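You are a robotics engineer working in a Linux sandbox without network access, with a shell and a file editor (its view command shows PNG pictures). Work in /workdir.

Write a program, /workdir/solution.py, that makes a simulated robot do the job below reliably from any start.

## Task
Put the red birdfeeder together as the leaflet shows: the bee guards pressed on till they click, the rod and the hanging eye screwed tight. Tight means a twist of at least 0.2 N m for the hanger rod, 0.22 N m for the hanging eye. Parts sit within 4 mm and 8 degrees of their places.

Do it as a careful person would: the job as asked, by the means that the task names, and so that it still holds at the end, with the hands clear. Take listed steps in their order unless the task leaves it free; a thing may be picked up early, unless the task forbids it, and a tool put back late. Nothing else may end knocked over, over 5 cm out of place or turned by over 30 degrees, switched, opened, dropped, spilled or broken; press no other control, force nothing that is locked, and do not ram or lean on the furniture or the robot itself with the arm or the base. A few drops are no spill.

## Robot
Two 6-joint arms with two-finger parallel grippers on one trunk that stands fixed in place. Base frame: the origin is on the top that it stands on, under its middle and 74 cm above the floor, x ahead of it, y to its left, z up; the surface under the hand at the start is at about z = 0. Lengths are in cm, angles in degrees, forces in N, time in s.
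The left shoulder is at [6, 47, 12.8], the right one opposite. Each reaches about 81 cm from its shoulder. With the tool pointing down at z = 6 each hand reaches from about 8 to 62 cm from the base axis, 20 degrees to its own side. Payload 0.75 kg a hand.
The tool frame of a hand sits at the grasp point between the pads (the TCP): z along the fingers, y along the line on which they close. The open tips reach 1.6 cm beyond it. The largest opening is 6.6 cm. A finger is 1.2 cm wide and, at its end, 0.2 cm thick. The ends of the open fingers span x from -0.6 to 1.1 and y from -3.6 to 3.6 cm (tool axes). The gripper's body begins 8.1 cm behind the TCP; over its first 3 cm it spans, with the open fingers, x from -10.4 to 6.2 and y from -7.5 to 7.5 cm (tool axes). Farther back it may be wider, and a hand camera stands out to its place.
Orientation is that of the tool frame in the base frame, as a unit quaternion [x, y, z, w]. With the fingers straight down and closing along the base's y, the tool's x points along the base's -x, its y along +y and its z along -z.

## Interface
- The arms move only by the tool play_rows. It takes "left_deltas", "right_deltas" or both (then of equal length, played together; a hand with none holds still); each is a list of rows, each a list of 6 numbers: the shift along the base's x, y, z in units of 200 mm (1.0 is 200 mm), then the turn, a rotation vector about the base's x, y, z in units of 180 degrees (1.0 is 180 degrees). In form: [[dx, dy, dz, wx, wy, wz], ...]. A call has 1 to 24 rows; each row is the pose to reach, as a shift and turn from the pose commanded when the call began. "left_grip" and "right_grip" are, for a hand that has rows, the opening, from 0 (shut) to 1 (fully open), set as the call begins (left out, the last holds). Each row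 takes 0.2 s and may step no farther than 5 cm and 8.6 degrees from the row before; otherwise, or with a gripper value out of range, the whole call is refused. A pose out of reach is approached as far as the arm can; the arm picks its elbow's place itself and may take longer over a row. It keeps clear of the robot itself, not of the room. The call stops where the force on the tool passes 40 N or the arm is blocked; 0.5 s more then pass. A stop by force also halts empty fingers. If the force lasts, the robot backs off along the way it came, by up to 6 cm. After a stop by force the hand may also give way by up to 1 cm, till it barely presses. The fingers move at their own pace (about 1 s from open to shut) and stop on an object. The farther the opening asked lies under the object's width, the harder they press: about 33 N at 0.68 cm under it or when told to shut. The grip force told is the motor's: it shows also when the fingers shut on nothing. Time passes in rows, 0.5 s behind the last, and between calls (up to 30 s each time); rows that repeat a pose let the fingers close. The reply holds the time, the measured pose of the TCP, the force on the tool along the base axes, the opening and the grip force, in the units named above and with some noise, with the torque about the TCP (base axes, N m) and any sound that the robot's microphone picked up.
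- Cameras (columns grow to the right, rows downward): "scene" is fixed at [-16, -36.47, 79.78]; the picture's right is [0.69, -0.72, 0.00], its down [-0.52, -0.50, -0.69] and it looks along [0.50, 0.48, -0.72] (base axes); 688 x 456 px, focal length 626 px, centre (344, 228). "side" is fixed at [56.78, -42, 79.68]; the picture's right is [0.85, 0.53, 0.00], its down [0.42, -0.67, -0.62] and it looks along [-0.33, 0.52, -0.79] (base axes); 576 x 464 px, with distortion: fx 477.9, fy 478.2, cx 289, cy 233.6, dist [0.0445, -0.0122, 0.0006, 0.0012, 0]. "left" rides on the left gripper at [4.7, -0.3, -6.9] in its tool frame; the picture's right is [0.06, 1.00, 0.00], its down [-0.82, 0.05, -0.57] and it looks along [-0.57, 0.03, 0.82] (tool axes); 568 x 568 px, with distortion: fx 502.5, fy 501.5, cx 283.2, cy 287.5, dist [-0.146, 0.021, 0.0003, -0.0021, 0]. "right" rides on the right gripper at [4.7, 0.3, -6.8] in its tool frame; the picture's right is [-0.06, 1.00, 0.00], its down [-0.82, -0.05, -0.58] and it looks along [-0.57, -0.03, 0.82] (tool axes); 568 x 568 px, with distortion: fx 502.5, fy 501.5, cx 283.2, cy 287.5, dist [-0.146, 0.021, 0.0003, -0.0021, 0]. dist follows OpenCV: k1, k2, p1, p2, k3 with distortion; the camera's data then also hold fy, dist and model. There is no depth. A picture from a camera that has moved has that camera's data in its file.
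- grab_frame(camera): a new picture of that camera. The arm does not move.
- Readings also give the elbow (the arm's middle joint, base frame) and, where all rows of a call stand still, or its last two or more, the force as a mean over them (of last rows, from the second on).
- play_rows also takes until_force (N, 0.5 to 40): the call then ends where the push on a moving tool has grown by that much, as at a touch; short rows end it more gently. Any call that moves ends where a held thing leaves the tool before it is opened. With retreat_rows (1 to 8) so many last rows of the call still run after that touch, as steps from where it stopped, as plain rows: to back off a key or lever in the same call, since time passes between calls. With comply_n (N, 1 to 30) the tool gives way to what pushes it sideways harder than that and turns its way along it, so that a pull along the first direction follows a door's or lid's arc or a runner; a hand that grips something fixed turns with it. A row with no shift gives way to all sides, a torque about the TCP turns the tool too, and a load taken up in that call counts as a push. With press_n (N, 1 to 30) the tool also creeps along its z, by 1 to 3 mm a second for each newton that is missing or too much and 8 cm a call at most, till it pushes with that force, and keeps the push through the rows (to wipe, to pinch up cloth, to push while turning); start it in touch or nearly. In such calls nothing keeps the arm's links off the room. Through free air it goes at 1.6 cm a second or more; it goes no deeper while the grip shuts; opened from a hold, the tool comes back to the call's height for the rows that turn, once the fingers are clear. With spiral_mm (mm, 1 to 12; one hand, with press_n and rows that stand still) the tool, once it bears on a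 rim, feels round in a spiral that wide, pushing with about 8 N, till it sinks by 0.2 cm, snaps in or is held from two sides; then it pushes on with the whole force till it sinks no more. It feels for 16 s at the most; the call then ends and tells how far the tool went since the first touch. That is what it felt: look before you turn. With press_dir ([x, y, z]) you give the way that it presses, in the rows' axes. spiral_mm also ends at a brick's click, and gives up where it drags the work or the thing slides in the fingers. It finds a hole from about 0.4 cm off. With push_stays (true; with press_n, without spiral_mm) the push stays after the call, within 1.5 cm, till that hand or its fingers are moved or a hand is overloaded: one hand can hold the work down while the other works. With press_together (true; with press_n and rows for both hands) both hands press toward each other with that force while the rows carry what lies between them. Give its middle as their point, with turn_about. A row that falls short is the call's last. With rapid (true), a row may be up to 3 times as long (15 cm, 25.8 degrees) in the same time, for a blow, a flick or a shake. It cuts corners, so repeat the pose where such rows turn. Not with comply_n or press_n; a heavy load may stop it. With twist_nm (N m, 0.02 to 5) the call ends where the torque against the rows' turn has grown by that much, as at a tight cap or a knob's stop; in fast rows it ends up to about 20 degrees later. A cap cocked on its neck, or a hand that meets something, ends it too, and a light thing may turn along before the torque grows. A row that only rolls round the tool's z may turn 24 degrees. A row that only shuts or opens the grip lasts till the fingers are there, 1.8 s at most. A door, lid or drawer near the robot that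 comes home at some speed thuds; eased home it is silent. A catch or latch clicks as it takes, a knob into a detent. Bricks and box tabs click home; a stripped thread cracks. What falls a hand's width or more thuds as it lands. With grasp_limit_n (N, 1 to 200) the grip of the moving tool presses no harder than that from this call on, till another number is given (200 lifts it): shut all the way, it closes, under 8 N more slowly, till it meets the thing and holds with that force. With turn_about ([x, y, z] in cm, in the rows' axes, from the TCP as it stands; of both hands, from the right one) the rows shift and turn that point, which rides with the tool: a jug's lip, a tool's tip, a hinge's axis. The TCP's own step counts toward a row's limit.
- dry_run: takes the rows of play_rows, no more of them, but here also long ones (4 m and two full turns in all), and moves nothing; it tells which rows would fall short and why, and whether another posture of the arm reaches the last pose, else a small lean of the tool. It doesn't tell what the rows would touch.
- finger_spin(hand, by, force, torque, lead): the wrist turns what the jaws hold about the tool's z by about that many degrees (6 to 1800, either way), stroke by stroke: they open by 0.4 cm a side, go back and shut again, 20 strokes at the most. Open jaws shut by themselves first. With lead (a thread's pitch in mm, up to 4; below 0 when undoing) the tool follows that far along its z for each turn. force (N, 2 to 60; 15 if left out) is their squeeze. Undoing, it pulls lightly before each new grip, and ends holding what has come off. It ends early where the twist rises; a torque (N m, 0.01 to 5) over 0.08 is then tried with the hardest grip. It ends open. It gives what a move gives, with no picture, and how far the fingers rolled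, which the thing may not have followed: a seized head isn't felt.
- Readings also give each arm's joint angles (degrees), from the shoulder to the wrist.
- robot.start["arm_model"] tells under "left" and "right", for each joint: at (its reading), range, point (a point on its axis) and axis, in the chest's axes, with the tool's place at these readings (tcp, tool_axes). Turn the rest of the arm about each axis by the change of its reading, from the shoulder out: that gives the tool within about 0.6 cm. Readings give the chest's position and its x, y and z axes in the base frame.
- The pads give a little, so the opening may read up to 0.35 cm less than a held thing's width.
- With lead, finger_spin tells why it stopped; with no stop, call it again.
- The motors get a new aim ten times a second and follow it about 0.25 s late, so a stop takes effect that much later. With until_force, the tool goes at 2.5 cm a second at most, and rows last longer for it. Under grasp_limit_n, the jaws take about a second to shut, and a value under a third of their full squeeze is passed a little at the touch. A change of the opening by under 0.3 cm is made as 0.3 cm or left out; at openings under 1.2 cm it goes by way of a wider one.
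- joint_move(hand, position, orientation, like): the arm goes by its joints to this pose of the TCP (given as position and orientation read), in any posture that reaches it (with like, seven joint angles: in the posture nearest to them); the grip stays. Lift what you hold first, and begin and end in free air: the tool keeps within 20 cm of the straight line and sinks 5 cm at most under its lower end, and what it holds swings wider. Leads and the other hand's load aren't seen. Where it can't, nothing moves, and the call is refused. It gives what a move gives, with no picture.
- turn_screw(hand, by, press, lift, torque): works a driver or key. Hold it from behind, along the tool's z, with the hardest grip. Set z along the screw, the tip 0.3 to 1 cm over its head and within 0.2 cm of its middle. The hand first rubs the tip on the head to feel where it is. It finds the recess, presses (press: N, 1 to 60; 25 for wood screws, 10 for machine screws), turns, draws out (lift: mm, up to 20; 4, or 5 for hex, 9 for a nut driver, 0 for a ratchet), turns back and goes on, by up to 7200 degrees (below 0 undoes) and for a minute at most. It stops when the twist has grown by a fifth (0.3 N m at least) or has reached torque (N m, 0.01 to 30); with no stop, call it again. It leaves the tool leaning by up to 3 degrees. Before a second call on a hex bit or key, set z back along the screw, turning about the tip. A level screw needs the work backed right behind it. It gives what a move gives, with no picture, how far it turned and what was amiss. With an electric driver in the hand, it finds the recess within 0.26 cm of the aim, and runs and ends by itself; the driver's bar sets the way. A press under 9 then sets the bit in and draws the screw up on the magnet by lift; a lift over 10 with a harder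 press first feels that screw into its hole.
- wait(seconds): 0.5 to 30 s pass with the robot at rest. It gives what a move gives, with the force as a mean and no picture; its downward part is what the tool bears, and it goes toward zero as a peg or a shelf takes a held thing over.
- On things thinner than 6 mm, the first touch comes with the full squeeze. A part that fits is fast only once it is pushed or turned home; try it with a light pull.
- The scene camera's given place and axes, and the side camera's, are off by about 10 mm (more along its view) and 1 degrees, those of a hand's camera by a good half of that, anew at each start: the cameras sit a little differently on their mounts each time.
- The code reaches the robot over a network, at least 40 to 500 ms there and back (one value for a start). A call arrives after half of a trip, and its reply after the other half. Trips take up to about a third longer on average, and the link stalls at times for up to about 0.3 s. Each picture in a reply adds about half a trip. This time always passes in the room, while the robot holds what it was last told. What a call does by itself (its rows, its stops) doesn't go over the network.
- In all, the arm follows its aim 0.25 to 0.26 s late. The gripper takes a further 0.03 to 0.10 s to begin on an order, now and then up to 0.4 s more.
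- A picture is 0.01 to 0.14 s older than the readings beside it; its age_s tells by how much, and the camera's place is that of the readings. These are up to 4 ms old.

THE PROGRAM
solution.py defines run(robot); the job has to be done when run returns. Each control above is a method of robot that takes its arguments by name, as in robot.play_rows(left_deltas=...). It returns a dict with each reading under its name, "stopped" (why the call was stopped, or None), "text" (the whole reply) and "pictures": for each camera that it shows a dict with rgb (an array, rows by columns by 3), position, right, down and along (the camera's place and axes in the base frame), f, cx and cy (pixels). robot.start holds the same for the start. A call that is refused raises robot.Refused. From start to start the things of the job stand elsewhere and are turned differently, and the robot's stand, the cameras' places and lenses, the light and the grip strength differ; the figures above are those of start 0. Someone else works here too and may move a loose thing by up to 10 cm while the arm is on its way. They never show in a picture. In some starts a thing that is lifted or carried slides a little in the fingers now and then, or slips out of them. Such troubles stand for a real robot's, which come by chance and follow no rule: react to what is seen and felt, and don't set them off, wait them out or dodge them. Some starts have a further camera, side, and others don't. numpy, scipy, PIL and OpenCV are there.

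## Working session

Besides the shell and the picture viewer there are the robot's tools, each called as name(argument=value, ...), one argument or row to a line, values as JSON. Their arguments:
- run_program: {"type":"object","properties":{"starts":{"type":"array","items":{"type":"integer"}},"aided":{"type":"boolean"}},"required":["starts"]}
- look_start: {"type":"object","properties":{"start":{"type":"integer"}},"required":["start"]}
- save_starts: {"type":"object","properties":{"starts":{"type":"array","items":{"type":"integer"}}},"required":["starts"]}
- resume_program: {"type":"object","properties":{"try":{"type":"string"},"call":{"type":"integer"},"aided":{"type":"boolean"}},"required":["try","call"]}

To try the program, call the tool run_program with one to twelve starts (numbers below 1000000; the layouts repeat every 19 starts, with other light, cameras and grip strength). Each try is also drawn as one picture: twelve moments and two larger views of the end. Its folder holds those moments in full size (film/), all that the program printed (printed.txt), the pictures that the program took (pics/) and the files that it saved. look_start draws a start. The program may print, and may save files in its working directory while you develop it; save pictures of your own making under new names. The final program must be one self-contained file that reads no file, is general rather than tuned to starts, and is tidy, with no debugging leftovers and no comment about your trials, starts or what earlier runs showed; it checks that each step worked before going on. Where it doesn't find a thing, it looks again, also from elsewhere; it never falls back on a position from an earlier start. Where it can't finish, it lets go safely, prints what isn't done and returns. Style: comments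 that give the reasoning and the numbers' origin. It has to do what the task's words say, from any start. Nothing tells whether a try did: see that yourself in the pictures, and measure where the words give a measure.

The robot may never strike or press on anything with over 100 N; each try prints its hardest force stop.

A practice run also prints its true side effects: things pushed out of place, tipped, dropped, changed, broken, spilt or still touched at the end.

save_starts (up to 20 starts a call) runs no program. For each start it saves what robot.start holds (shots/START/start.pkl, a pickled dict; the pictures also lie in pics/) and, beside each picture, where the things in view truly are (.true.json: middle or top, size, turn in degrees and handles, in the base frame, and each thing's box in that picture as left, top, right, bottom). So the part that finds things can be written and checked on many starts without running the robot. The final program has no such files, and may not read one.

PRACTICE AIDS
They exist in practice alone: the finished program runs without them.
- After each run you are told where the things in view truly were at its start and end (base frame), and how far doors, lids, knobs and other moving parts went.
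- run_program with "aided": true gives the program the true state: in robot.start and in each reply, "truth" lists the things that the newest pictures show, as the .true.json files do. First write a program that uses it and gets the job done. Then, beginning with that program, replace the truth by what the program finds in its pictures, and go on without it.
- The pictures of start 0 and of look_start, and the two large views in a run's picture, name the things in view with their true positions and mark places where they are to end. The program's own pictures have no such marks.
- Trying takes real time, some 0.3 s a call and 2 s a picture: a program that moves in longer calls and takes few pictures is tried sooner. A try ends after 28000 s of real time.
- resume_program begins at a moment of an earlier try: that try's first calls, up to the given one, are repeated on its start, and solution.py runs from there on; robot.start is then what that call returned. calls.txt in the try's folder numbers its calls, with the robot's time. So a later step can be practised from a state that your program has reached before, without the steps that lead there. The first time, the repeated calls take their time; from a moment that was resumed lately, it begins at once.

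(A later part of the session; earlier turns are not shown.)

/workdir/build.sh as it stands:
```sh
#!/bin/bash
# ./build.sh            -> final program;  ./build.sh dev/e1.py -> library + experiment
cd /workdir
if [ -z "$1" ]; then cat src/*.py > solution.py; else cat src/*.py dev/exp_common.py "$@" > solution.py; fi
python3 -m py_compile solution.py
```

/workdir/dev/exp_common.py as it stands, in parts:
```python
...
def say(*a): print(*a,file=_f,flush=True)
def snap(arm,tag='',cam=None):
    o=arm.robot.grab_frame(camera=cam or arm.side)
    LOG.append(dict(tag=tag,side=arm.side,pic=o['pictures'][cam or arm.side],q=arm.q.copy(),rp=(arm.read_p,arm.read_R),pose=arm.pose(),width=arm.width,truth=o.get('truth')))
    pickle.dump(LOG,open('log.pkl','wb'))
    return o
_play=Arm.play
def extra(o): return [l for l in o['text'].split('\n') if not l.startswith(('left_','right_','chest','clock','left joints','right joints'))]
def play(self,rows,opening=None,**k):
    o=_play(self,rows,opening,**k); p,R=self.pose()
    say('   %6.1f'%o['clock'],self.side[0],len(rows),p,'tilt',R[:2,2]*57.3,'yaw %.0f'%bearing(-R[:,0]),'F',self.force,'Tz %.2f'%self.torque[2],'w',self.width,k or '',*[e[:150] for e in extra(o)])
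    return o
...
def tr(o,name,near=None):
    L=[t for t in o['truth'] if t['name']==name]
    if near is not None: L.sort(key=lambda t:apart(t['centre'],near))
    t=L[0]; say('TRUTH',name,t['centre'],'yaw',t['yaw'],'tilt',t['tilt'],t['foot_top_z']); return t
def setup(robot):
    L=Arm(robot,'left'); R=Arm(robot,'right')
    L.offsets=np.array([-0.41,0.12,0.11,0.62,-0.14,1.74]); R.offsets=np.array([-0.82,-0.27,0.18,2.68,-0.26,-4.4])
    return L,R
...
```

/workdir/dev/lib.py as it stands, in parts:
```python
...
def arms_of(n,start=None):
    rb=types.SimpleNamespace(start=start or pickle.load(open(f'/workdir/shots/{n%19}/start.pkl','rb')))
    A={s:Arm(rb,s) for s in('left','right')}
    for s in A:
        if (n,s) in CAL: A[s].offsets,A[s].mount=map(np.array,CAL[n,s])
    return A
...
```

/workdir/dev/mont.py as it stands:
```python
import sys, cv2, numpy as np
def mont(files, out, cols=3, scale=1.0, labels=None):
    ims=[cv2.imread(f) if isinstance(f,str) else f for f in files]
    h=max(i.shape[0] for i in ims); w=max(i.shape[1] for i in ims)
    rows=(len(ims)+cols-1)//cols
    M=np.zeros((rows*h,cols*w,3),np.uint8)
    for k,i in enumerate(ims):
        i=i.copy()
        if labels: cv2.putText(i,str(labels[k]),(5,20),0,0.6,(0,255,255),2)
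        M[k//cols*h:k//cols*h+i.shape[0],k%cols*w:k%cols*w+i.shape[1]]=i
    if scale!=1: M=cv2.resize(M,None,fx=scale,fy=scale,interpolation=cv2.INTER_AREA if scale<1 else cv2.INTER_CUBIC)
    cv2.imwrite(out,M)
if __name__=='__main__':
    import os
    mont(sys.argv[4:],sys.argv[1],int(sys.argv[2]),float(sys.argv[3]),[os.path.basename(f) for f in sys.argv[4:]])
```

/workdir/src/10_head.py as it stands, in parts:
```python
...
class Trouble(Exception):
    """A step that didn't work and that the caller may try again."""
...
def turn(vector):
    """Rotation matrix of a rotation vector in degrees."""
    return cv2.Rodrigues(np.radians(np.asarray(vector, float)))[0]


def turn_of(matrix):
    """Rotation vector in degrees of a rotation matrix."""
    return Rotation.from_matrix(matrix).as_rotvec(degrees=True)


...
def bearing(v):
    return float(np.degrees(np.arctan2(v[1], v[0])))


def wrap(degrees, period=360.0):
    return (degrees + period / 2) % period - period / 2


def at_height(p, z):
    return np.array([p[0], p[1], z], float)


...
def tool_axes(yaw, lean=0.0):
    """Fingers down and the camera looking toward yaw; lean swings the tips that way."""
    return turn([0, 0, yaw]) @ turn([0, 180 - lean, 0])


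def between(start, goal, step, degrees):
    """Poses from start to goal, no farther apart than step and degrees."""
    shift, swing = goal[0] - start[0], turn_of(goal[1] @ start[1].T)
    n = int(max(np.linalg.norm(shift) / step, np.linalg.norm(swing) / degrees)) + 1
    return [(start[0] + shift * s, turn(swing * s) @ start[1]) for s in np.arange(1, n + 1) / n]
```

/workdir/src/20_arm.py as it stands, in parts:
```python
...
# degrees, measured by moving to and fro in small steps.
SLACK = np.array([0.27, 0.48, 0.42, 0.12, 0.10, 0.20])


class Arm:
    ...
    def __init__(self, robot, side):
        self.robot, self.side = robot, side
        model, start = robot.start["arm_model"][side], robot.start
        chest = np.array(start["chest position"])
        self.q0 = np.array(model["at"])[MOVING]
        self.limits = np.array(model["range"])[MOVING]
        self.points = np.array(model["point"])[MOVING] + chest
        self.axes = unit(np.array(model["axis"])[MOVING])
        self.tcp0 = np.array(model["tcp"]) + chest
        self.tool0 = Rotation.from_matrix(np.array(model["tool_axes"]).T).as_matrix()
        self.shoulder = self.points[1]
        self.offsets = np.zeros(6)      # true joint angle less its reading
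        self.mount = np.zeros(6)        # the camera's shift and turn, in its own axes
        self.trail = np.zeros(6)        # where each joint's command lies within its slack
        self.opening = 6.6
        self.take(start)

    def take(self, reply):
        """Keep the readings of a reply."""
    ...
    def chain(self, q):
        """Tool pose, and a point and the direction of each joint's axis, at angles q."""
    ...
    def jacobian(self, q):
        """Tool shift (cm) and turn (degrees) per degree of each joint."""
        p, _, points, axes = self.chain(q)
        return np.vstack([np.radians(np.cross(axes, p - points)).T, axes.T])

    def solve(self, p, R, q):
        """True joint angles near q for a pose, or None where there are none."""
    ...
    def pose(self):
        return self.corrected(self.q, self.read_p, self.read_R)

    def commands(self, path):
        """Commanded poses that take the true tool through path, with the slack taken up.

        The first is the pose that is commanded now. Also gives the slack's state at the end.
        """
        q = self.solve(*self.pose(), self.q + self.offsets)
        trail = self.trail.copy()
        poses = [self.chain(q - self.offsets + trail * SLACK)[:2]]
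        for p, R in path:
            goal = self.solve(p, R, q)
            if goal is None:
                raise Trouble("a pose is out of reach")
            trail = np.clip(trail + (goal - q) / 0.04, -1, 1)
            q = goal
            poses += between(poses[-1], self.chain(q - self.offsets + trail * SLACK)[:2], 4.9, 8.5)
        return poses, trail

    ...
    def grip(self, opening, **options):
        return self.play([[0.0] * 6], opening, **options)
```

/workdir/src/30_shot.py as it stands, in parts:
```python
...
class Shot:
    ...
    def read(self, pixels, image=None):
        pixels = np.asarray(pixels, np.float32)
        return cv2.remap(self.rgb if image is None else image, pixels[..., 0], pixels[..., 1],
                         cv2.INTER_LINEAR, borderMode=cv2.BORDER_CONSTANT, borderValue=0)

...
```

View /workdir/runs/010_start0/film.png

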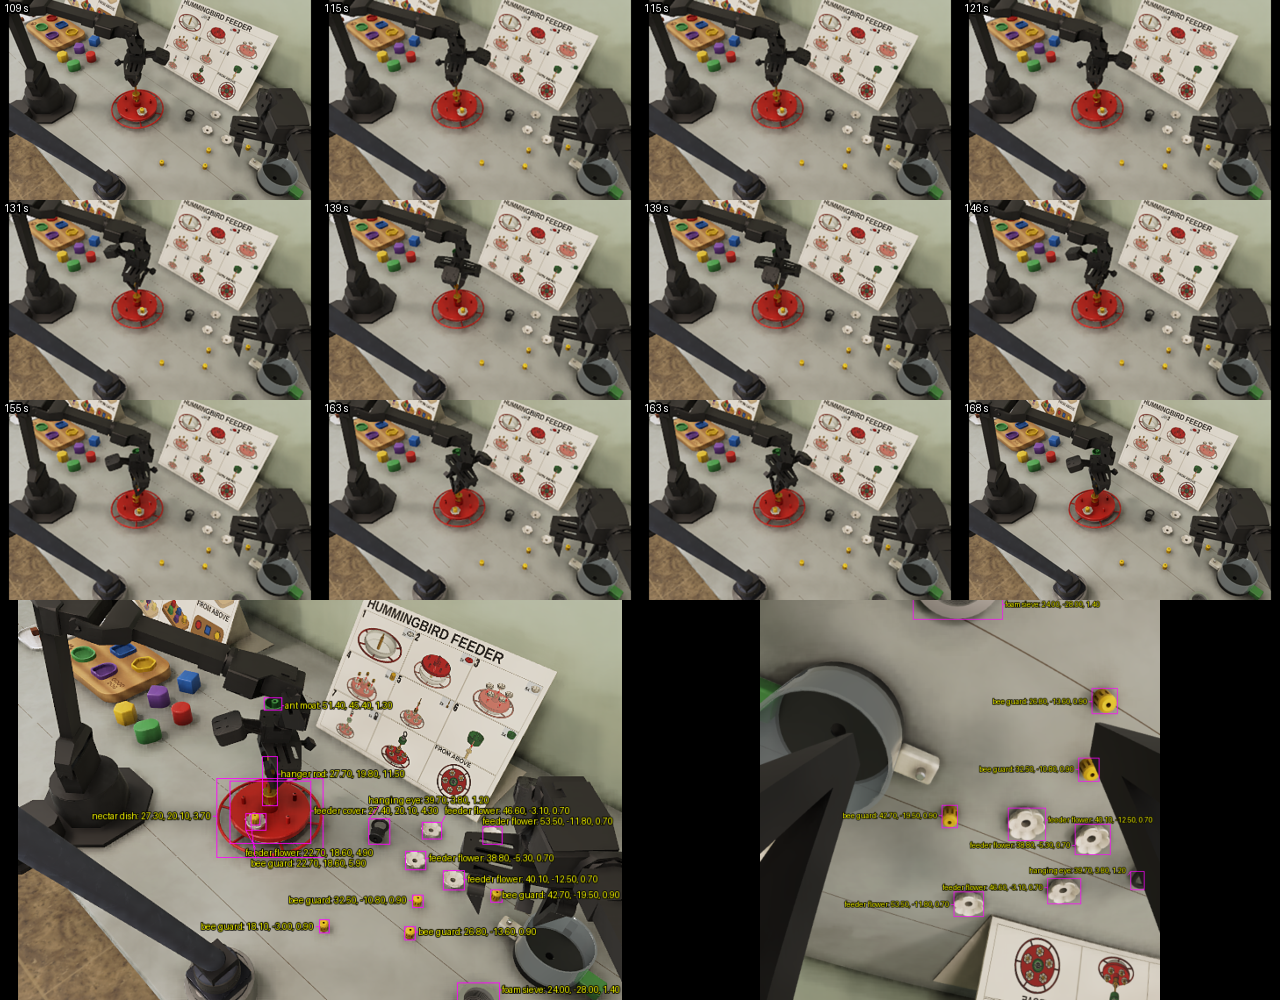

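```bash
cd /workdir && cat > dev/e5.py <<'EOF'
REC=[]
def absq(A,p,R):
    # absolute command by joint_move; model offset between readings and chain is kept apart
    o=A.robot.joint_move(hand=A.side,position=list(p),orientation=list(Rotation.from_matrix(R).as_quat())); A.take(o)
    A.cp,A.cR=np.array(p,float),R; rec(A,o,'jm')
def cmdq(A):
    p0,R0=A.chain(A.q)[:2]
    return A.solve(A.cp-A.read_p+p0,A.cR@A.read_R.T@R0,A.q)
def rec(A,o,tag):
    e=cmdq(A)-A.q; J=A.jacobian(A.q); tau=(J[:3].T*57.3/100)@A.force+J[3:].T@A.torque
    say('%6.1f'%o['clock'],tag,'p',A.read_p,'e',e,'F',A.force,'tau',tau,extra(o)[:1] if o['stopped'] else '')
    REC.append((tag,A.q.copy(),e,tau,A.force,A.torque)); pickle.dump(REC,open('rec.pkl','wb'))
def go(A,p,R,tag,n=None,still=3,**k):
    P=between((A.cp,A.cR),(np.array(p,float),R),1.0,4)
    rows=[np.r_[(a-A.cp)/20,turn_of(b@A.cR.T)/180].tolist() for a,b in P+[P[-1]]*still]
    o=_play(A,rows,**k); A.cp,A.cR=P[-1]; rec(A,o,tag); return o
def dq(A,d,tag):
    q=cmdq(A); p0,R0=A.chain(q)[:2]; p1,R1=A.chain(q+d)[:2]
    return go(A,A.cp+p1-p0,R1@R0.T@A.cR,tag)
def run(robot):
    L,A=setup(robot)
    Q=tool_axes(40)
    absq(A,[24,-8,10],Q)
    A.grip(0)
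    go(A,[24,-8,4],Q,'free')
    for z in (2.5,1.5,0.5,-0.5,-1.5): 
        o=go(A,[24,-8,z],Q,'down')
        if A.force[2]>22: break
    for j,d in ((0,0.6),(0,-1.2),(0,0.6),(3,2),(3,-4),(3,2),(4,2),(4,-4),(4,2),(5,4),(5,-8),(5,4),(2,1),(2,-2),(2,1)):
        dq(A,np.eye(6)[j]*d,'J%d'%(j+1))
    go(A,[24,-8,6],Q,'free')
    go(A,[24,-8,3],Q,'free')
    o=_play(A,[[0,0,-0.05*k,0,0,0] for k in (1,2,3)],until_force=5); A.cp=A.read_p.copy(); rec(A,o,'until'); say(extra(o))
    go(A,A.cp+[0,0,4],Q,'free up'); go(A,A.cp-[0,0,3],Q,'free dn')
    absq(A,[24,-8,6],Q); go(A,[24,-8,2.2],Q,'free')
    o=_play(A,[[0]*6]*8,press_n=15); A.cp=A.read_p.copy(); rec(A,o,'press'); say(extra(o))
    go(A,A.cp,Q,'after')
    go(A,A.cp+[0,0,4],Q,'free up'); go(A,A.cp-[0,0,3],Q,'free dn')
EOF
./build.sh dev/e5.py
```

```text
(no output)
```

resume_program(
  try="runs/009_start0",
  call=108,
  aided=true,
)

```text
start 0: the program ran to its end; ended at 185 s after 32 calls; force stops 1, the hardest at 42 N; side effects: hf rod is still touched; picture: runs/011_start0/film.png
truly, at the start (base frame, cm): nectar dish middle [28.1, 19.8, 3.4], turned -5.0 degrees; feeder cover middle [35.0, 43.7, 1.5], turned 90.0 degrees; feeder flower middle [19.9, 4.1, 0.7], turned -106.0 degrees; feeder flower middle [53.5, -11.8, 0.7], turned -121.0 degrees; feeder flower middle [40.1, -12.5, 0.7], turned -47.0 degrees; feeder flower middle [46.6, -3.1, 0.7], turned -19.0 degrees; feeder flower middle [38.8, -5.3, 0.7], turned -101.0 degrees; ant moat middle [51.4, 45.4, 1.3], turned 118.0 degrees; bee guard middle [31.4, 5.7, 0.9], turned -106.0 degrees; bee guard middle [18.1, -3.0, 0.9], turned -1.0 degrees; bee guard middle [26.8, -13.6, 0.9], turned -170.0 degrees; bee guard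 middle [42.7, -19.5, 0.9], turned 169.0 degrees; bee guard middle [32.5, -10.8, 0.9], turned -152.0 degrees; hanger rod middle [46.8, 28.6, 5.5], turned 54.0 degrees; hanging eye middle [39.7, 3.8, 1.2], turned 116.0 degrees; foam sieve middle [24.0, -28.0, 1.4], turned -90.0 degrees
truly, at the end (base frame, cm): nectar dish middle [28.1, 19.4, 3.4], turned -3.0 degrees; feeder cover middle [28.1, 19.5, 4.1], turned 52.0 degrees; feeder flower middle [26.4, 14.9, 4.5], turned -149.0 degrees; feeder flower middle [53.5, -11.8, 0.7], turned -121.0 degrees; feeder flower middle [40.1, -12.5, 0.7], turned -47.0 degrees; feeder flower middle [46.6, -3.1, 0.7], turned -19.0 degrees; feeder flower middle [38.8, -5.3, 0.7], turned -101.0 degrees; ant moat middle [51.4, 45.4, 1.3], turned 118.0 degrees; bee guard middle [26.4, 14.8, 5.5], turned -156.0 degrees; bee guard middle [18.1, -3.0, 0.9], turned -1.0 degrees; bee guard middle [26.8, -13.6, 0.9], turned -170.0 degrees; bee guard middle [42.7, -19.5, 0.9], turned 169.0 degrees; bee guard middle [32.5, -10.8, 0.9], turned -152.0 degrees; hanger rod middle [28.1, 19.4, 11.6], turned -149.0 degrees; hanging eye middle [39.7, 3.8, 1.2], turned 116.0 degrees; foam sieve middle [24.0, -28.0, 1.4], turned -90.0 degrees
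```

```bash
cd /workdir && cat runs/011_start0/log.txt | cut -c1-400
```

```text
 127.6 jm p [23.77 -8.67  9.21] e [ 0.06 -0.31 -1.15  0.09 -0.24  0.42] F [-1.6 -4.9  0.5] tau [-0.22  0.07  1.51 -0.16  1.12 -0.04] 
    129.4 r 1 [23.56 -8.43  9.38] tilt [-2.73  0.02] yaw 43 F [-1.3 -3.7 -0.2] Tz 0.00 w 0.0 
 132.2 free p [24.   -8.17  3.72] e [ 0.06 -0.33 -0.07  0.09 -0.16 -0.  ] F [ 0.  -0.1  1.2] tau [-0.01 -0.48 -0.25  0.02  0.05 -0.01] 
 134.0 down p [23.99 -8.15  2.2 ] e [ 0.04 -0.39 -0.02  0.09 -0.16 -0.03] F [-0.5  1.   1.9] tau [ 0.36 -0.83 -0.68  0.15 -0.08  0.01] 
 135.8 down p [24.   -8.15  1.49] e [ 0.01 -0.06  0.08  0.19 -0.51 -0.11] F [ 0.2 -1.2 11.2] tau [-0.28 -4.59 -2.35 -0.12  0.31 -0.01] 
 137.6 down p [24.   -8.15  1.48] e [ 0.08  1.05  0.44 -0.   -1.81  0.07] F [-4.8 -8.8 25.4] tau [ 0.27 -9.51 -2.51  0.09  2.27  0.01] 
 139.2 J1 p [24.   -8.15  1.48] e [ 0.57  1.1   0.36  0.29 -1.7  -0.2 ] F [-2.4 -9.7 25.7] tau [-0.86 -9.61 -2.62 -0.29  2.26  0.05] 
 140.7 J1 p [24.   -8.16  1.48] e [-0.4   1.2   0.18 -0.29 -1.47  0.13] F [-4.9 -8.5 26.3] tau [ 0.37 -9.89 -2.8   0.1   2.22  0.  ] 
 142.3 J1 p [24.   -8.17  1.48] e [ 0.17  1.26  0.08 -0.19 -1.34  0.04] F [-3.8 -7.6 26.1] tau [ 0.11 -9.91 -3.19  0.02  1.99  0.  ] 
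 143.9 J4 p [24.01 -8.18  1.47] e [ 0.72  1.26  0.05  0.45 -1.32  0.1 ] F [ -1.5 -10.   22.4] tau [-1.19 -8.29 -1.92 -0.57  2.13 -0.02] 
 145.7 J4 p [23.97 -8.12  1.5 ] e [-0.46  1.27  0.1  -0.74 -1.3  -0.18] F [-6.2 -7.5 23.2] tau [ 0.95 -8.46 -2.02  0.57  2.28  0.1 ] 
 147.3 J4 p [23.99 -8.14  1.48] e [-0.01  1.22  0.15  0.19 -1.37  0.02] F [-4.9 -8.8 23.4] tau [ 0.31 -8.66 -2.03  0.11  2.22  0.01] 
 148.9 J5 p [24.   -8.14  1.49] e [ 0.08  1.05  0.47 -0.    0.16  0.07] F [-0.1 -2.6 18. ] tau [-0.47 -7.51 -3.72 -0.2   0.43  0.04] 
 150.7 J5 p [23.72 -8.01  1.51] e [-0.18  1.16  0.33 -0.4  -3.65  0.28] F [-0.6 -1.1 -0.5] tau [ 0.04  0.31  0.53  0.05  0.2  -0.  ] ['stops so far: 1, the hardest at 42 N']
 152.3 J5 p [23.57 -8.75  1.52] e [-0.14  1.11  0.4   0.09 -3.86  0.16] F [-0.8 -3.4 -0.6] tau [-0.32  0.59  1.34 -0.09  0.63  0.03] 
 153.9 J6 p [23.64 -8.69  1.5 ] e [-0.05  1.05  0.46 -0.   -3.69  0.57] F [-1.1 -0.7  1.2] tau [ 0.29 -0.43  0.06  0.08  0.18  0.01] 
 155.9 J6 p [23.69 -8.67  1.5 ] e [ 0.01  1.08  0.41 -0.03 -3.52  0.08] F [-0.5  0.8  0. ] tau [ 0.28 -0.11 -0.24  0.13 -0.15  0.05] 
 157.4 J6 p [23.67 -8.67  1.5 ] e [ 0.01  1.09  0.4  -0.1  -3.52  0.82] F [-0.4  0.2 -0.3] tau [ 0.19  0.11  0.06  0.07 -0.02  0.  ] 
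 159.0 J3 p [23.66 -8.71  1.47] e [ 0.06  1.17  1.2  -0.21 -3.31  0.58] F [2.3 5.7 4.2] tau [ 0.2  -2.53 -3.32 -0.01 -1.26 -0.07] 
 160.8 J3 p [23.77 -8.35  1.88] e [-0.    1.17  0.12 -0.2  -3.92  0.35] F [-1.5 -2.6 -0.4] tau [0.1  0.44 1.11 0.02 0.53 0.02] 
 162.4 J3 p [23.83 -8.43  1.81] e [ 0.    1.22  0.88  0.08 -3.64  0.35] F [-0.1 -0.2  0.6] tau [ 0.02 -0.26 -0.1  -0.01  0.02 -0.02] 
 165.0 free p [23.5  -9.12  6.11] e [-0.02  0.08  0.03  0.09 -3.59  0.33] F [-0.1 -0.7 -2.4] tau [-0.07  0.96  0.75 -0.06  0.02 -0.01] 
 167.2 free p [23.81 -8.47  4.51] e [ 0.03  1.38  1.03  0.   -3.86  0.38] F [0.2 0.5 1.4] tau [ 0.01 -0.66 -0.57 -0.02 -0.12  0.  ] 
 169.2 until p [23.81 -8.51  1.52] e [ 0.   -0.8   1.35 -0.   -2.    0.35] F [ 0.1 -0.1  0.3] tau [-0.06 -0.05  0.02 -0.03  0.08  0.  ] 
['stops so far: 1, the hardest at 42 N']
 171.3 free up p [23.53 -9.07  4.13] e [-0.06 -2.23  0.51  0.09 -1.76  0.28] F [-0.2  0.  -2.9] tau [ 0.1   1.19  0.73  0.01 -0.05 -0.02] 
 173.5 free dn p [23.84 -8.43  2.43] e [-0.05 -1.09  1.6   0.09 -2.05  0.14] F [-0.8  0.4  1.8] tau [ 0.36 -0.75 -0.45  0.18  0.02  0.02] 
 174.6 jm p [23.7  -8.73  4.25] e [ 0.05 -1.7  -1.06 -0.01  0.16  0.08] F [ 0.4 -1.  -1.7] tau [-0.29  0.74  0.65 -0.16  0.1  -0.04] 
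 176.8 free p [24.02 -8.1   1.76] e [ 0.08 -0.57 -0.02 -0.    0.11  0.07] F [0.5 0.7 2.2] tau [-0.02 -0.97 -0.8  -0.06 -0.1  -0.05] 
 179.2 press p [23.98 -8.11  1.48] e [-0.   -0.    0.    0.   -0.   -0.01] F [-1.1 -3.2 14.4] tau [-0.17 -5.76 -2.37 -0.05  0.71  0.02] 
['stops so far: 1, the hardest at 42 N']
 180.8 after p [23.98 -8.11  1.48] e [-0.   -0.    0.    0.   -0.   -0.01] F [-1.9 -3.4 13.9] tau [ 0.12 -5.45 -2.02  0.01  0.85  0.01] 
 183.2 free up p [23.64 -8.83  3.45] e [-0.01 -1.9  -1.35 -0.01  0.82  0.02] F [-0.1 -0.2 -1.8] tau [ 0.01  0.75  0.51 -0.03  0.   -0.01] 
 185.3 free dn p [23.97 -8.12  1.9 ] e [-0.01 -0.82  0.08 -0.    0.26 -0.02] F [0.2 0.2 0.5] tau [-0.03 -0.21 -0.19 -0.04 -0.02 -0.01] 
```

```bash
cd /workdir
python3 - <<'EOF'
import re
s=open('/workdir/src/20_arm.py').read()
i=s.index('    def commands(self, path):')
head=s[:i]
head=head.replace('''SLACK = np.array([0.27, 0.48, 0.42, 0.12, 0.10, 0.20])
''','''SLACK = np.array([0.27, 0.52, 0.44, 0.12, 0.10, 0.20])
# N m for each degree that a joint is commanded beyond its place, measured by pressing on the table.
STIFFNESS = np.array([1.7, 4.5, 3.5, 1.0, 1.15, 1.0])
''')
head=head.replace('''        self.opening = 6.6
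        self.take(start)
''','''        self.strain = np.zeros(6)       # the share of each command that makes the present push
        self.take(start)
        self.command = self.q.copy()
''')
tail='''    def reckon(self):
        """Make sure of the commanded pose. Rows are relative to it, and a stop moves it untold."""
        p0, R0 = self.chain(self.q)[:2]
        p1, R1 = self.chain(self.command)[:2]
        turned = Rotation.from_matrix(R1 @ R0.T @ self.read_R)
        try:
            self.take(self.robot.joint_move(
                hand=self.side, position=(self.read_p + p1 - p0).tolist(),
                orientation=turned.as_quat().tolist(), like=np.insert(self.q, 2, 0).tolist()))
        except self.robot.Refused:
            pass

    def play(self, commands, opening=None, **options):
        """Command these joint angles in turn, in as few rows as the rows' limits allow."""
        if opening is not None:
            options[self.side + "_grip"] = float(np.clip(opening / 6.6, 0, 1))
        way = [self.command]
        for q in commands:
            (p0, R0), (p1, R1) = self.chain(way[-1])[:2], self.chain(q)[:2]
            if np.allclose(q[:5], way[-1][:5]):
                size = abs(q[5] - way[-1][5]) / 23.5
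            else:
                size = max(np.linalg.norm(p1 - p0) / 4.7, np.linalg.norm(turn_of(R1 @ R0.T)) / 8.3)
            way += list(np.linspace(way[-1], q, int(size) + 2)[1:])
        for first in range(0, len(way) - 1, 24):
            part, lag = np.array(way[first:first + 25]), self.command - self.q
            (p0, R0), *poses = [self.chain(q)[:2] for q in part]
            rows = [np.r_[(p - p0) / 20, turn_of(R @ R0.T) / 180].tolist() for p, R in poses]
            reply = self.robot.play_rows(**{self.side + "_deltas": rows}, **options)
            self.take(reply)
            self.command = part[-1]
            if reply["stopped"]:
                # The command stays on the way, as far along as the tool got.
                fine = np.concatenate([np.linspace(a, b, 30) for a, b in zip(part, part[1:])])
                self.command = fine[np.linalg.norm(fine - self.q - self.sliding(lag, part), axis=1).argmin()]
                break
        return reply

    def go(self, goals, opening=None, **options):
        """Take the joints through these readings, adding the slack wherever one turns back."""
        q, trail, commands = self.q, self.trail, []
        lag = self.command - self.strain - self.q - trail * SLACK
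        for goal in goals:
            trail = np.clip(trail + (goal - q) / 0.04, -1, 1)
            commands.append(goal + lag + trail * SLACK)
            q = goal
        self.trail, self.strain = trail, np.zeros(6)
        return self.play(commands, opening, **options)

    def roll(self, p, R):
        """The tool's yaw against the arm's own direction, which is what the last joint has to give."""
        return wrap(bearing(-R[:, 0]) - bearing(p - self.shoulder))

    def line(self, start, goal, step=4.2):
        """Poses on the straight line to goal, turning the way round that the wrist allows."""
        (p0, R0), (p1, R1) = start, goal
        spin = (self.roll(p1, R1) - self.roll(p0, R0)
                + wrap(bearing(p1 - self.shoulder) - bearing(p0 - self.shoulder)))
        swing = turn_of(turn([0, 0, -spin]) @ R1 @ R0.T)
        n = int(max(np.linalg.norm(p1 - p0) / step, np.hypot(spin, np.linalg.norm(swing)) / 7.5)) + 1
        return [(p0 + (p1 - p0) * s, turn([0, 0, spin * s]) @ turn(swing * s) @ R0)
                for s in np.arange(1, n + 1) / n]

    def follow(self, path, opening=None, **options):
        """Take the true tool through a list of poses."""
        q = here = self.solve(*self.pose(), self.q + self.offsets)
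        goals = []
        for p, R in path:
            q = self.solve(p, R, q)
            if q is None:
                raise Trouble("a pose is out of reach")
            goals.append(self.q + q - here)
        return self.go(goals, opening, **options)

    def move(self, p, R=None, step=4.2, opening=None, **options):
        here = self.pose()
        goal = np.asarray(p, float), here[1] if R is None else R
        return self.follow(self.line(here, goal, step), opening, **options)

    def arc(self, spot):
        """The way a point of the tool goes for each cm that the shoulder lets it sink."""
        _, _, points, axes = self.chain(self.q + self.offsets)
        way = np.cross(axes[1], spot - points[1])
        return -way / way[2]

    def aim(self, target, point=(0, 0, 0), within=0.04, tries=5):
        """Set a point of the tool where sinking will bring it to target; gives the miss that is left.

        Only the wrist moves: its joints stick least, and 3 mm at the tips are under a degree for them.
        """
        for attempt in range(tries + 1):
            p, R = self.pose()
            spot = p + R @ point
            miss = (target - spot - self.arc((spot + target) / 2) * (spot[2] - target[2]))[:2]
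            if np.linalg.norm(miss) < within or attempt == tries:
                return float(np.linalg.norm(miss))
            _, _, points, axes = self.chain(self.q + self.offsets)
            lever = np.radians(np.cross(axes[3:5], spot - points[3:5]))[:, :2].T
            change = np.zeros(6)
            change[3:5] = np.clip(np.linalg.solve(lever, miss), -2, 2)
            change[np.abs(change) < 0.06] = 0
            self.go([self.q + change])

    def sink(self, depth, step=0.5, **options):
        """Go down by the shoulder alone: one sliding joint gives a clean arc, three give a zigzag."""
        change = np.zeros(6)
        change[1] = -depth / self.jacobian(self.q)[2, 1]
        n = int(abs(depth) / step) + 1
        return self.go([self.q + change * k / n for k in range(1, n + 1)], **options)

    def push(self, force, rows=3, **options):
        """Bear with this force on what the tool rests on, by commanding the soft joints beyond it.

        At rest on something, friction fades from the joints, so their slack is let out too.
        """
        strain = np.degrees(self.jacobian(self.q)[:3]).T @ force / 100 / STIFFNESS
        goal = self.command + strain - self.strain - self.trail * SLACK
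        self.strain, self.trail = strain, np.zeros(6)
        return self.play(list(np.linspace(self.command, goal, rows + 1)[1:]) + [goal] * 2, **options)

    def spin(self, angle, step=23.5, **options):
        """Turn the last joint alone to this reading; any push stays."""
        goal = self.command.copy()
        goal[5] = angle
        return self.play(np.linspace(self.command, goal, int(abs(angle - self.command[5]) / step) + 2)[1:], **options)

    def grip(self, opening, **options):
        return self.play([self.command], opening, **options)


'''
tail=tail.replace("self.q - self.sliding(lag, part)","self.q - lag")
open('/workdir/src/20_arm.py','w').write(head+tail)
EOF
cat > dev/e6.py <<'EOF'
def both(o):
    a=tr(o,'hanger rod'); b=tr(o,'nectar dish'); say('REL',wrap(a['yaw']-b['yaw'])); return np.array(b['centre'])
def run(robot):
    L,R=setup(robot)
    o=L.grip(3.0); D=both(o)
    L.command=L.q+[0,-1,-0.5,0,0,0]; L.command[5]=-170; L.reckon()
    L.spin(165)
    for cyc in range(7):
        top=at_height(D,13.6-0.09*cyc); Q=tool_axes(bearing(-L.pose()[1][:,0]))
        L.move(top+[0,0,0.5],Q); L.sink(L.pose()[0][2]-top[2]); L.aim(at_height(D,L.pose()[0][2]),within=0.1,tries=2)
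        o=L.grip(0); both(o)
        L.push([0,0,-7])
        o=L.spin(-165,twist_nm=0.12); D=both(o); say('J6',L.q[5],L.torque)
        if o['stopped']: break
        L.push([0,0,0],rows=1)
        L.grip(3.0); L.spin(165)
    snap(L)
EOF
sed -i 's/def play(self,rows,opening=None,\*\*k):/def play(self,rows,opening=None,**k):/' dev/exp_common.py; ./build.sh dev/e6.py
```

```text
(no output)
```

resume_program(
  try="runs/009_start0",
  call=108,
  aided=true,
)

```text
start 0: the program ran to its end; ended at 252 s after 62 calls; force stops 0; side effects: none; picture: runs/012_start0/film.png
truly, at the start (base frame, cm): nectar dish middle [28.1, 19.8, 3.4], turned -5.0 degrees; feeder cover middle [35.0, 43.7, 1.5], turned 90.0 degrees; feeder flower middle [19.9, 4.1, 0.7], turned -106.0 degrees; feeder flower middle [53.5, -11.8, 0.7], turned -121.0 degrees; feeder flower middle [40.1, -12.5, 0.7], turned -47.0 degrees; feeder flower middle [46.6, -3.1, 0.7], turned -19.0 degrees; feeder flower middle [38.8, -5.3, 0.7], turned -101.0 degrees; ant moat middle [51.4, 45.4, 1.3], turned 118.0 degrees; bee guard middle [31.4, 5.7, 0.9], turned -106.0 degrees; bee guard middle [18.1, -3.0, 0.9], turned -1.0 degrees; bee guard middle [26.8, -13.6, 0.9], turned -170.0 degrees; bee guard middle [42.7, -19.5, 0.9], turned 169.0 degrees; bee guard middle [32.5, -10.8, 0.9], turned -152.0 degrees; hanger rod middle [46.8, 28.6, 5.5], turned 54.0 degrees; hanging eye middle [39.7, 3.8, 1.2], turned 116.0 degrees; foam sieve middle [24.0, -28.0, 1.4], turned -90.0 degrees
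truly, at the end (base frame, cm): nectar dish middle [27.1, 20.7, 3.4], turned 37.0 degrees; feeder cover middle [27.2, 20.7, 4.1], turned 90.0 degrees; feeder flower middle [28.6, 15.9, 4.5], turned -113.0 degrees; feeder flower middle [53.5, -11.8, 0.7], turned -121.0 degrees; feeder flower middle [40.1, -12.5, 0.7], turned -47.0 degrees; feeder flower middle [46.6, -3.1, 0.7], turned -19.0 degrees; feeder flower middle [38.8, -5.3, 0.7], turned -101.0 degrees; ant moat middle [51.4, 45.4, 1.3], turned 118.0 degrees; bee guard middle [28.7, 15.9, 5.5], turned -119.0 degrees; bee guard middle [18.1, -3.0, 0.9], turned -1.0 degrees; bee guard middle [26.8, -13.6, 0.9], turned -170.0 degrees; bee guard middle [42.7, -19.5, 0.9], turned 169.0 degrees; bee guard middle [32.5, -10.8, 0.9], turned -152.0 degrees; hanger rod middle [27.1, 20.7, 11.0], turned 72.0 degrees; hanging eye middle [39.7, 3.8, 1.2], turned 116.0 degrees; foam sieve middle [24.0, -28.0, 1.4], turned -90.0 degrees
```

```bash
cd /workdir && cat runs/012_start0/log.txt | cut -c1-200 | awk '/^TRUTH/ && !/REL/ {if (prev ~ /twist/ || prev2 ~ /twist/) print; prev2=prev; prev=$0; next} {print; prev2=prev; prev=$0}'
```

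```text
    127.3 l 1 [28.08 19.4  13.52] tilt [-3.38  3.51] yaw 135 F [-1.7  1.3 -0.5] Tz -0.06 w 2.96 
REL -146.0
    132.1 l 15 [28.05 19.38 13.54] tilt [-3.48  3.54] yaw 115 F [-1.1 -0.3 -0.1] Tz 0.00 w 2.96 
    133.1 l 1 [28.08 19.58 14.21] tilt [ 0.27 -0.14] yaw 115 F [ 2.9 -1.4  1. ] Tz -0.02 w 2.96 
    134.3 l 2 [28.06 19.55 13.41] tilt [-0.41  0.72] yaw 115 F [ 0.1  1.4 -0.5] Tz -0.04 w 2.96 
    135.5 l 1 [28.03 19.57 13.3 ] tilt [-0.53  0.94] yaw 116 F [-0.2  1.8  0.5] Tz -0.05 w 1.53 
REL -145.0
    137.3 l 5 [28.03 19.57 13.29] tilt [-0.54  0.94] yaw 116 F [ 1.3 -0.9  5. ] Tz -0.02 w 1.53 
    141.9 l 15 [27.92 19.73 13.14] tilt [-0.95  1.39] yaw 146 F [-0.1  0.5 -0.7] Tz 0.08 w 1.48 {'twist_nm': 0.12}
TRUTH hanger rod [28.0, 19.7, 11.5] yaw -112.0 tilt 0 [6.0, 17.0]
TRUTH nectar dish [27.9, 19.7, 3.4] yaw 154.0 tilt 0 [0.0, 6.9]
REL 94.0
J6 -164.3 [ 0.05 -0.06  0.08]
    143.2 l 3 [27.91 19.72 13.15] tilt [-0.94  1.4 ] yaw 146 F [ 0.5  0.6 -2.9] Tz -0.01 w 1.48 
    144.4 l 1 [27.9  19.65 13.2 ] tilt [-0.86  1.26] yaw 146 F [-0.3 -0.2 -1.5] Tz 0.00 w 2.99 
    148.2 l 15 [27.91 19.59 13.32] tilt [-0.88  1.03] yaw 115 F [ 1.1  0.  -1.6] Tz -0.02 w 2.99 
    149.2 l 1 [28.03 19.61 14.27] tilt [ 0.56 -0.32] yaw 115 F [ 1.8 -2.6  0.7] Tz -0.02 w 2.99 
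    150.4 l 2 [28.05 19.67 13.39] tilt [-0.25  0.75] yaw 115 F [-0.7  0.3  0.9] Tz 0.04 w 2.99 
    151.4 l 1 [27.95 19.74 13.36] tilt [-0.76  0.81] yaw 116 F [-1.7  0.   0.4] Tz 0.01 w 2.99 
    152.8 l 1 [27.93 19.79 13.3 ] tilt [-1.07  0.74] yaw 115 F [-0.7 -0.3 -0.2] Tz 0.00 w 1.53 
REL 94.0
    154.6 l 5 [27.91 19.78 13.29] tilt [-1.07  0.74] yaw 115 F [-0.8  0.5  1.5] Tz -0.01 w 1.53 
    159.9 l 15 [27.91 19.81 13.29] tilt [-0.8   1.11] yaw 147 F [1.1 0.5 2.6] Tz 0.04 w 1.51 {'twist_nm': 0.12}
TRUTH hanger rod [27.9, 19.8, 11.6] yaw -79.0 tilt 2 [6.0, 17.1]
TRUTH nectar dish [27.8, 19.9, 3.6] yaw 150.0 tilt 2 [-0.2, 7.4]
REL 131.0
J6 -164.1 [-0.09 -0.17  0.04]
    161.3 l 3 [27.85 19.81 13.27] tilt [-0.9   1.15] yaw 146 F [-0.4  0.8 -3.6] Tz 0.04 w 1.51 
    162.5 l 1 [27.88 19.73 13.31] tilt [-0.83  1.  ] yaw 146 F [ 0.5 -1.  -1.2] Tz 0.04 w 3.02 
    166.3 l 15 [27.85 19.72 13.43] tilt [-0.88  1.03] yaw 115 F [-1.5  2.2 -1. ] Tz -0.03 w 3.02 
    167.3 l 1 [27.83 19.78 14.  ] tilt [ 0.05 -0.27] yaw 115 F [ 0.6 -3.2  0.7] Tz -0.01 w 3.02 
    168.5 l 2 [27.85 19.84 13.4 ] tilt [-0.24  0.34] yaw 115 F [-0.1  1.   0.3] Tz -0.07 w 3.02 
    169.7 l 1 [27.79 19.89 13.14] tilt [-0.76  0.81] yaw 115 F [-0.2  0.7 -0.3] Tz -0.02 w 1.51 
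REL 130.0
    171.5 l 5 [27.79 19.9  13.13] tilt [-0.7  0.9] yaw 116 F [0.3 1.6 1.6] Tz -0.03 w 1.51 
    176.1 l 15 [27.95 19.94 13.11] tilt [-0.29  0.83] yaw 147 F [1.  0.  2.4] Tz 0.01 w 1.51 {'twist_nm': 0.12}
TRUTH hanger rod [27.8, 20.0, 11.4] yaw -49.0 tilt 1 [5.9, 17.0]
TRUTH nectar dish [27.7, 20.2, 3.5] yaw 146.0 tilt 1 [-0.2, 7.3]
REL 165.0
J6 -164.0 [-0.06 -0.15  0.01]
    177.4 l 3 [27.84 19.95 13.13] tilt [-0.61  0.93] yaw 146 F [-0.5  0.7 -4.1] Tz 0.04 w 1.51 
    178.6 l 1 [27.81 19.89 13.16] tilt [-0.78  0.74] yaw 146 F [-0.2  0.  -0.4] Tz 0.02 w 3.02 
    182.4 l 15 [27.84 19.92 13.23] tilt [-0.65  0.75] yaw 115 F [ 0.6 -0.7 -0.3] Tz -0.01 w 3.02 
    183.4 l 1 [27.74 20.14 14.03] tilt [ 0.46 -0.26] yaw 115 F [ 0.7 -2.7 -0.2] Tz -0.05 w 3.02 
    184.6 l 2 [27.74 20.15 13.2 ] tilt [-0.5   0.78] yaw 115 F [-0.6  0.1 -0.4] Tz 0.02 w 3.02 
    186.0 l 1 [27.7  20.21 13.09] tilt [-0.63  1.  ] yaw 115 F [-1.   0.8 -0.7] Tz 0.07 w 1.53 
REL 164.0
    187.8 l 5 [27.71 20.22 13.08] tilt [-0.73  1.06] yaw 116 F [1.7 0.6 3.8] Tz 0.00 w 1.53 
    192.4 l 15 [27.78 20.17 13.04] tilt [-0.5  0.9] yaw 147 F [ 1.1 -1.3  3.9] Tz 0.05 w 1.51 {'twist_nm': 0.12}
TRUTH hanger rod [27.7, 20.2, 11.3] yaw -18.0 tilt 1 [5.8, 16.9]
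TRUTH nectar dish [27.5, 20.3, 3.5] yaw 141.0 tilt 1 [-0.1, 7.2]
REL -159.0
J6 -164.0 [-0.02 -0.2   0.05]
    193.8 l 3 [27.73 20.21 13.04] tilt [-0.72  0.96] yaw 146 F [-0.2 -0.5 -3.6] Tz 0.03 w 1.51 
    194.9 l 1 [27.66 20.17 13.06] tilt [-0.86  0.89] yaw 146 F [ 0.1 -0.9 -0.9] Tz 0.02 w 3.02 
    198.7 l 15 [27.74 20.1  13.17] tilt [-0.65  0.75] yaw 115 F [ 0.5 -0.8 -0.3] Tz -0.02 w 3.02 
    199.7 l 1 [27.59 20.3  13.87] tilt [ 0.27 -0.13] yaw 116 F [ 1.7 -1.7  0.6] Tz 0.00 w 3.02 
    200.9 l 2 [27.52 20.33 13.19] tilt [-0.41  0.72] yaw 116 F [1.2 0.2 1.4] Tz -0.06 w 3.02 
    202.1 l 1 [27.49 20.32 13.18] tilt [-0.51  0.78] yaw 116 F [0.9 0.8 3.3] Tz -0.05 w 1.66 
REL -160.0
    203.9 l 5 [27.49 20.31 13.18] tilt [-0.51  0.78] yaw 116 F [-0.5  0.4  5.9] Tz -0.04 w 1.66 
    208.9 l 15 [27.46 20.43 13.09] tilt [-0.68  1.07] yaw 146 F [-0.4 -1.9  2. ] Tz 0.07 w 1.66 {'twist_nm': 0.12}
TRUTH hanger rod [27.4, 20.4, 11.2] yaw 12.0 tilt 0 [5.7, 16.7]
TRUTH nectar dish [27.4, 20.4, 3.4] yaw 140.0 tilt 0 [0.0, 6.9]
REL -128.0
J6 -164.2 [ 0.21 -0.2   0.07]
    210.3 l 3 [27.45 20.42 13.09] tilt [-0.53  1.15] yaw 146 F [-0.7  1.  -2.6] Tz 0.03 w 1.66 
    211.4 l 1 [27.39 20.36 13.11] tilt [-0.85  0.89] yaw 146 F [-0.3  0.8 -1.2] Tz 0.02 w 2.96 
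    215.2 l 15 [27.45 20.27 13.14] tilt [-0.62  0.59] yaw 115 F [ 0.4 -1.8 -0.3] Tz -0.03 w 2.96 
    216.2 l 1 [27.44 20.41 13.67] tilt [ 0.18 -0.07] yaw 115 F [ 1.8 -2.8 -0.8] Tz -0.02 w 2.96 
    217.4 l 2 [27.42 20.43 13.03] tilt [-0.5   0.78] yaw 115 F [-0.5  0.3  0.7] Tz -0.05 w 2.96 
    218.6 l 1 [27.36 20.45 12.87] tilt [-0.78  0.97] yaw 115 F [-0.2  1.3 -0.3] Tz -0.03 w 1.51 
REL -129.0
    220.4 l 5 [27.36 20.45 12.86] tilt [-0.82  1.13] yaw 116 F [ 0.6 -0.9  0.9] Tz -0.04 w 1.51 
    225.4 l 15 [27.43 20.54 12.9 ] tilt [-0.65  1.18] yaw 146 F [-0.5  0.9  0. ] Tz 0.08 w 1.51 {'twist_nm': 0.12}
TRUTH hanger rod [27.4, 20.5, 11.2] yaw 42.0 tilt 2 [5.7, 16.8]
TRUTH nectar dish [27.2, 20.7, 3.6] yaw 136.0 tilt 2 [-0.1, 7.3]
REL -94.0
J6 -164.1 [-0.07 -0.18  0.08]
    226.8 l 3 [27.32 20.56 12.93] tilt [-0.97  1.29] yaw 146 F [-0.8  0.5 -5. ] Tz 0.04 w 1.51 
    227.9 l 1 [27.35 20.57 12.96] tilt [-0.94  1.4 ] yaw 146 F [ 0.7  0.2 -1. ] Tz 0.06 w 3.02 
    231.7 l 15 [27.52 20.36 13.08] tilt [-0.44  0.88] yaw 115 F [ 1.2 -1.2 -0.1] Tz -0.01 w 3.02 
    232.7 l 1 [27.22 20.66 13.71] tilt [ 0.12 -0.16] yaw 115 F [ 1.2 -2.7 -0.2] Tz 0.04 w 3.02 
    233.9 l 2 [27.12 20.79 13.13] tilt [-0.56  0.27] yaw 116 F [ 0.4 -0.6  1.6] Tz -0.02 w 3.02 
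    234.9 l 1 [27.12 20.76 13.01] tilt [-0.68  0.5 ] yaw 116 F [-0.3  1.3  0.1] Tz -0.02 w 3.02 
    236.1 l 1 [27.12 20.77 12.98] tilt [-0.68  0.5 ] yaw 116 F [-0.5  0.4  2.7] Tz 0.03 w 1.66 
REL -94.0
    237.8 l 5 [27.13 20.77 12.98] tilt [-0.78  0.55] yaw 116 F [0.4 0.2 3.7] Tz 0.00 w 1.66 
    244.8 l 15 [27.17 20.78 12.89] tilt [-0.57  0.68] yaw 147 F [-1.4  1.3  2.9] Tz 0.18 w 1.66 {'twist_nm': 0.12}
TRUTH hanger rod [27.2, 20.8, 11.0] yaw 72.0 tilt 0 [5.5, 16.5]
TRUTH nectar dish [27.2, 20.8, 3.4] yaw 37.0 tilt 0 [0.0, 6.9]
REL 35.0
J6 -164.2 [ 0.04 -0.02  0.18]
    246.2 l 3 [27.16 20.73 12.91] tilt [-0.68  0.71] yaw 146 F [-1.8  1.3 -3.5] Tz 0.04 w 1.66 
    247.4 l 1 [27.29 20.62 13.06] tilt [-0.52  0.43] yaw 146 F [-1.   2.1 -0.9] Tz 0.05 w 2.96 
    251.3 l 15 [27.32 20.58 13.07] tilt [-0.27  0.5 ] yaw 115 F [ 1.4 -1.7  0. ] Tz -0.01 w 2.96 
```

```bash
cd /workdir && cat > dev/look1.py <<'EOF'
from lib import *
A=arms_of(0)
for run in ('006_start0','007_start0'):
    L=pickle.load(open(f'/workdir/runs/{run}/log.pkl','rb'))
    print(run,[(i,v['tag'],v['side'][0]) for i,v in enumerate(L)])
EOF
cd dev && python3 look1.py; tail -3 ../runs/012_start0/calls.txt
```

```text
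006_start0 [(0, 'cover', 'l'), (1, 'cover', 'l'), (2, 'cover', 'l'), (3, 'moat', 'l'), (4, 'moat', 'l'), (5, 'rod', 'l'), (6, 'rod', 'l'), (7, 'dish', 'l'), (8, 'dish', 'l'), (9, 'dish', 'l'), (10, 'eye', 'l'), (11, 'eye', 'l'), (12, 'eye', 'l')]
007_start0 [(0, 'small', 'r'), (1, 'small', 'r'), (2, 'small', 'r'), (3, 'small', 'r'), (4, 'small', 'r'), (5, 'small', 'r'), (6, 'ext', 'r'), (7, 'ext', 'r'), (8, 'hand', 'l'), (9, 'hand', 'l')]
168 247.4 s play_rows
169 251.3 s play_rows
170 251.6 s grab_frame
```

```bash
cd /workdir/dev && cat > look1.py <<'EOF'
from lib import *
A=arms_of(0)
L=pickle.load(open(f'/workdir/runs/006_start0/log.pkl','rb'))
mont([L[i]['pic']['rgb'][...,::-1].copy() for i in (3,4,5,7,10,11)],'out/a.png',3,0.9)
EOF
python3 look1.py
```

```text
(no output)
```

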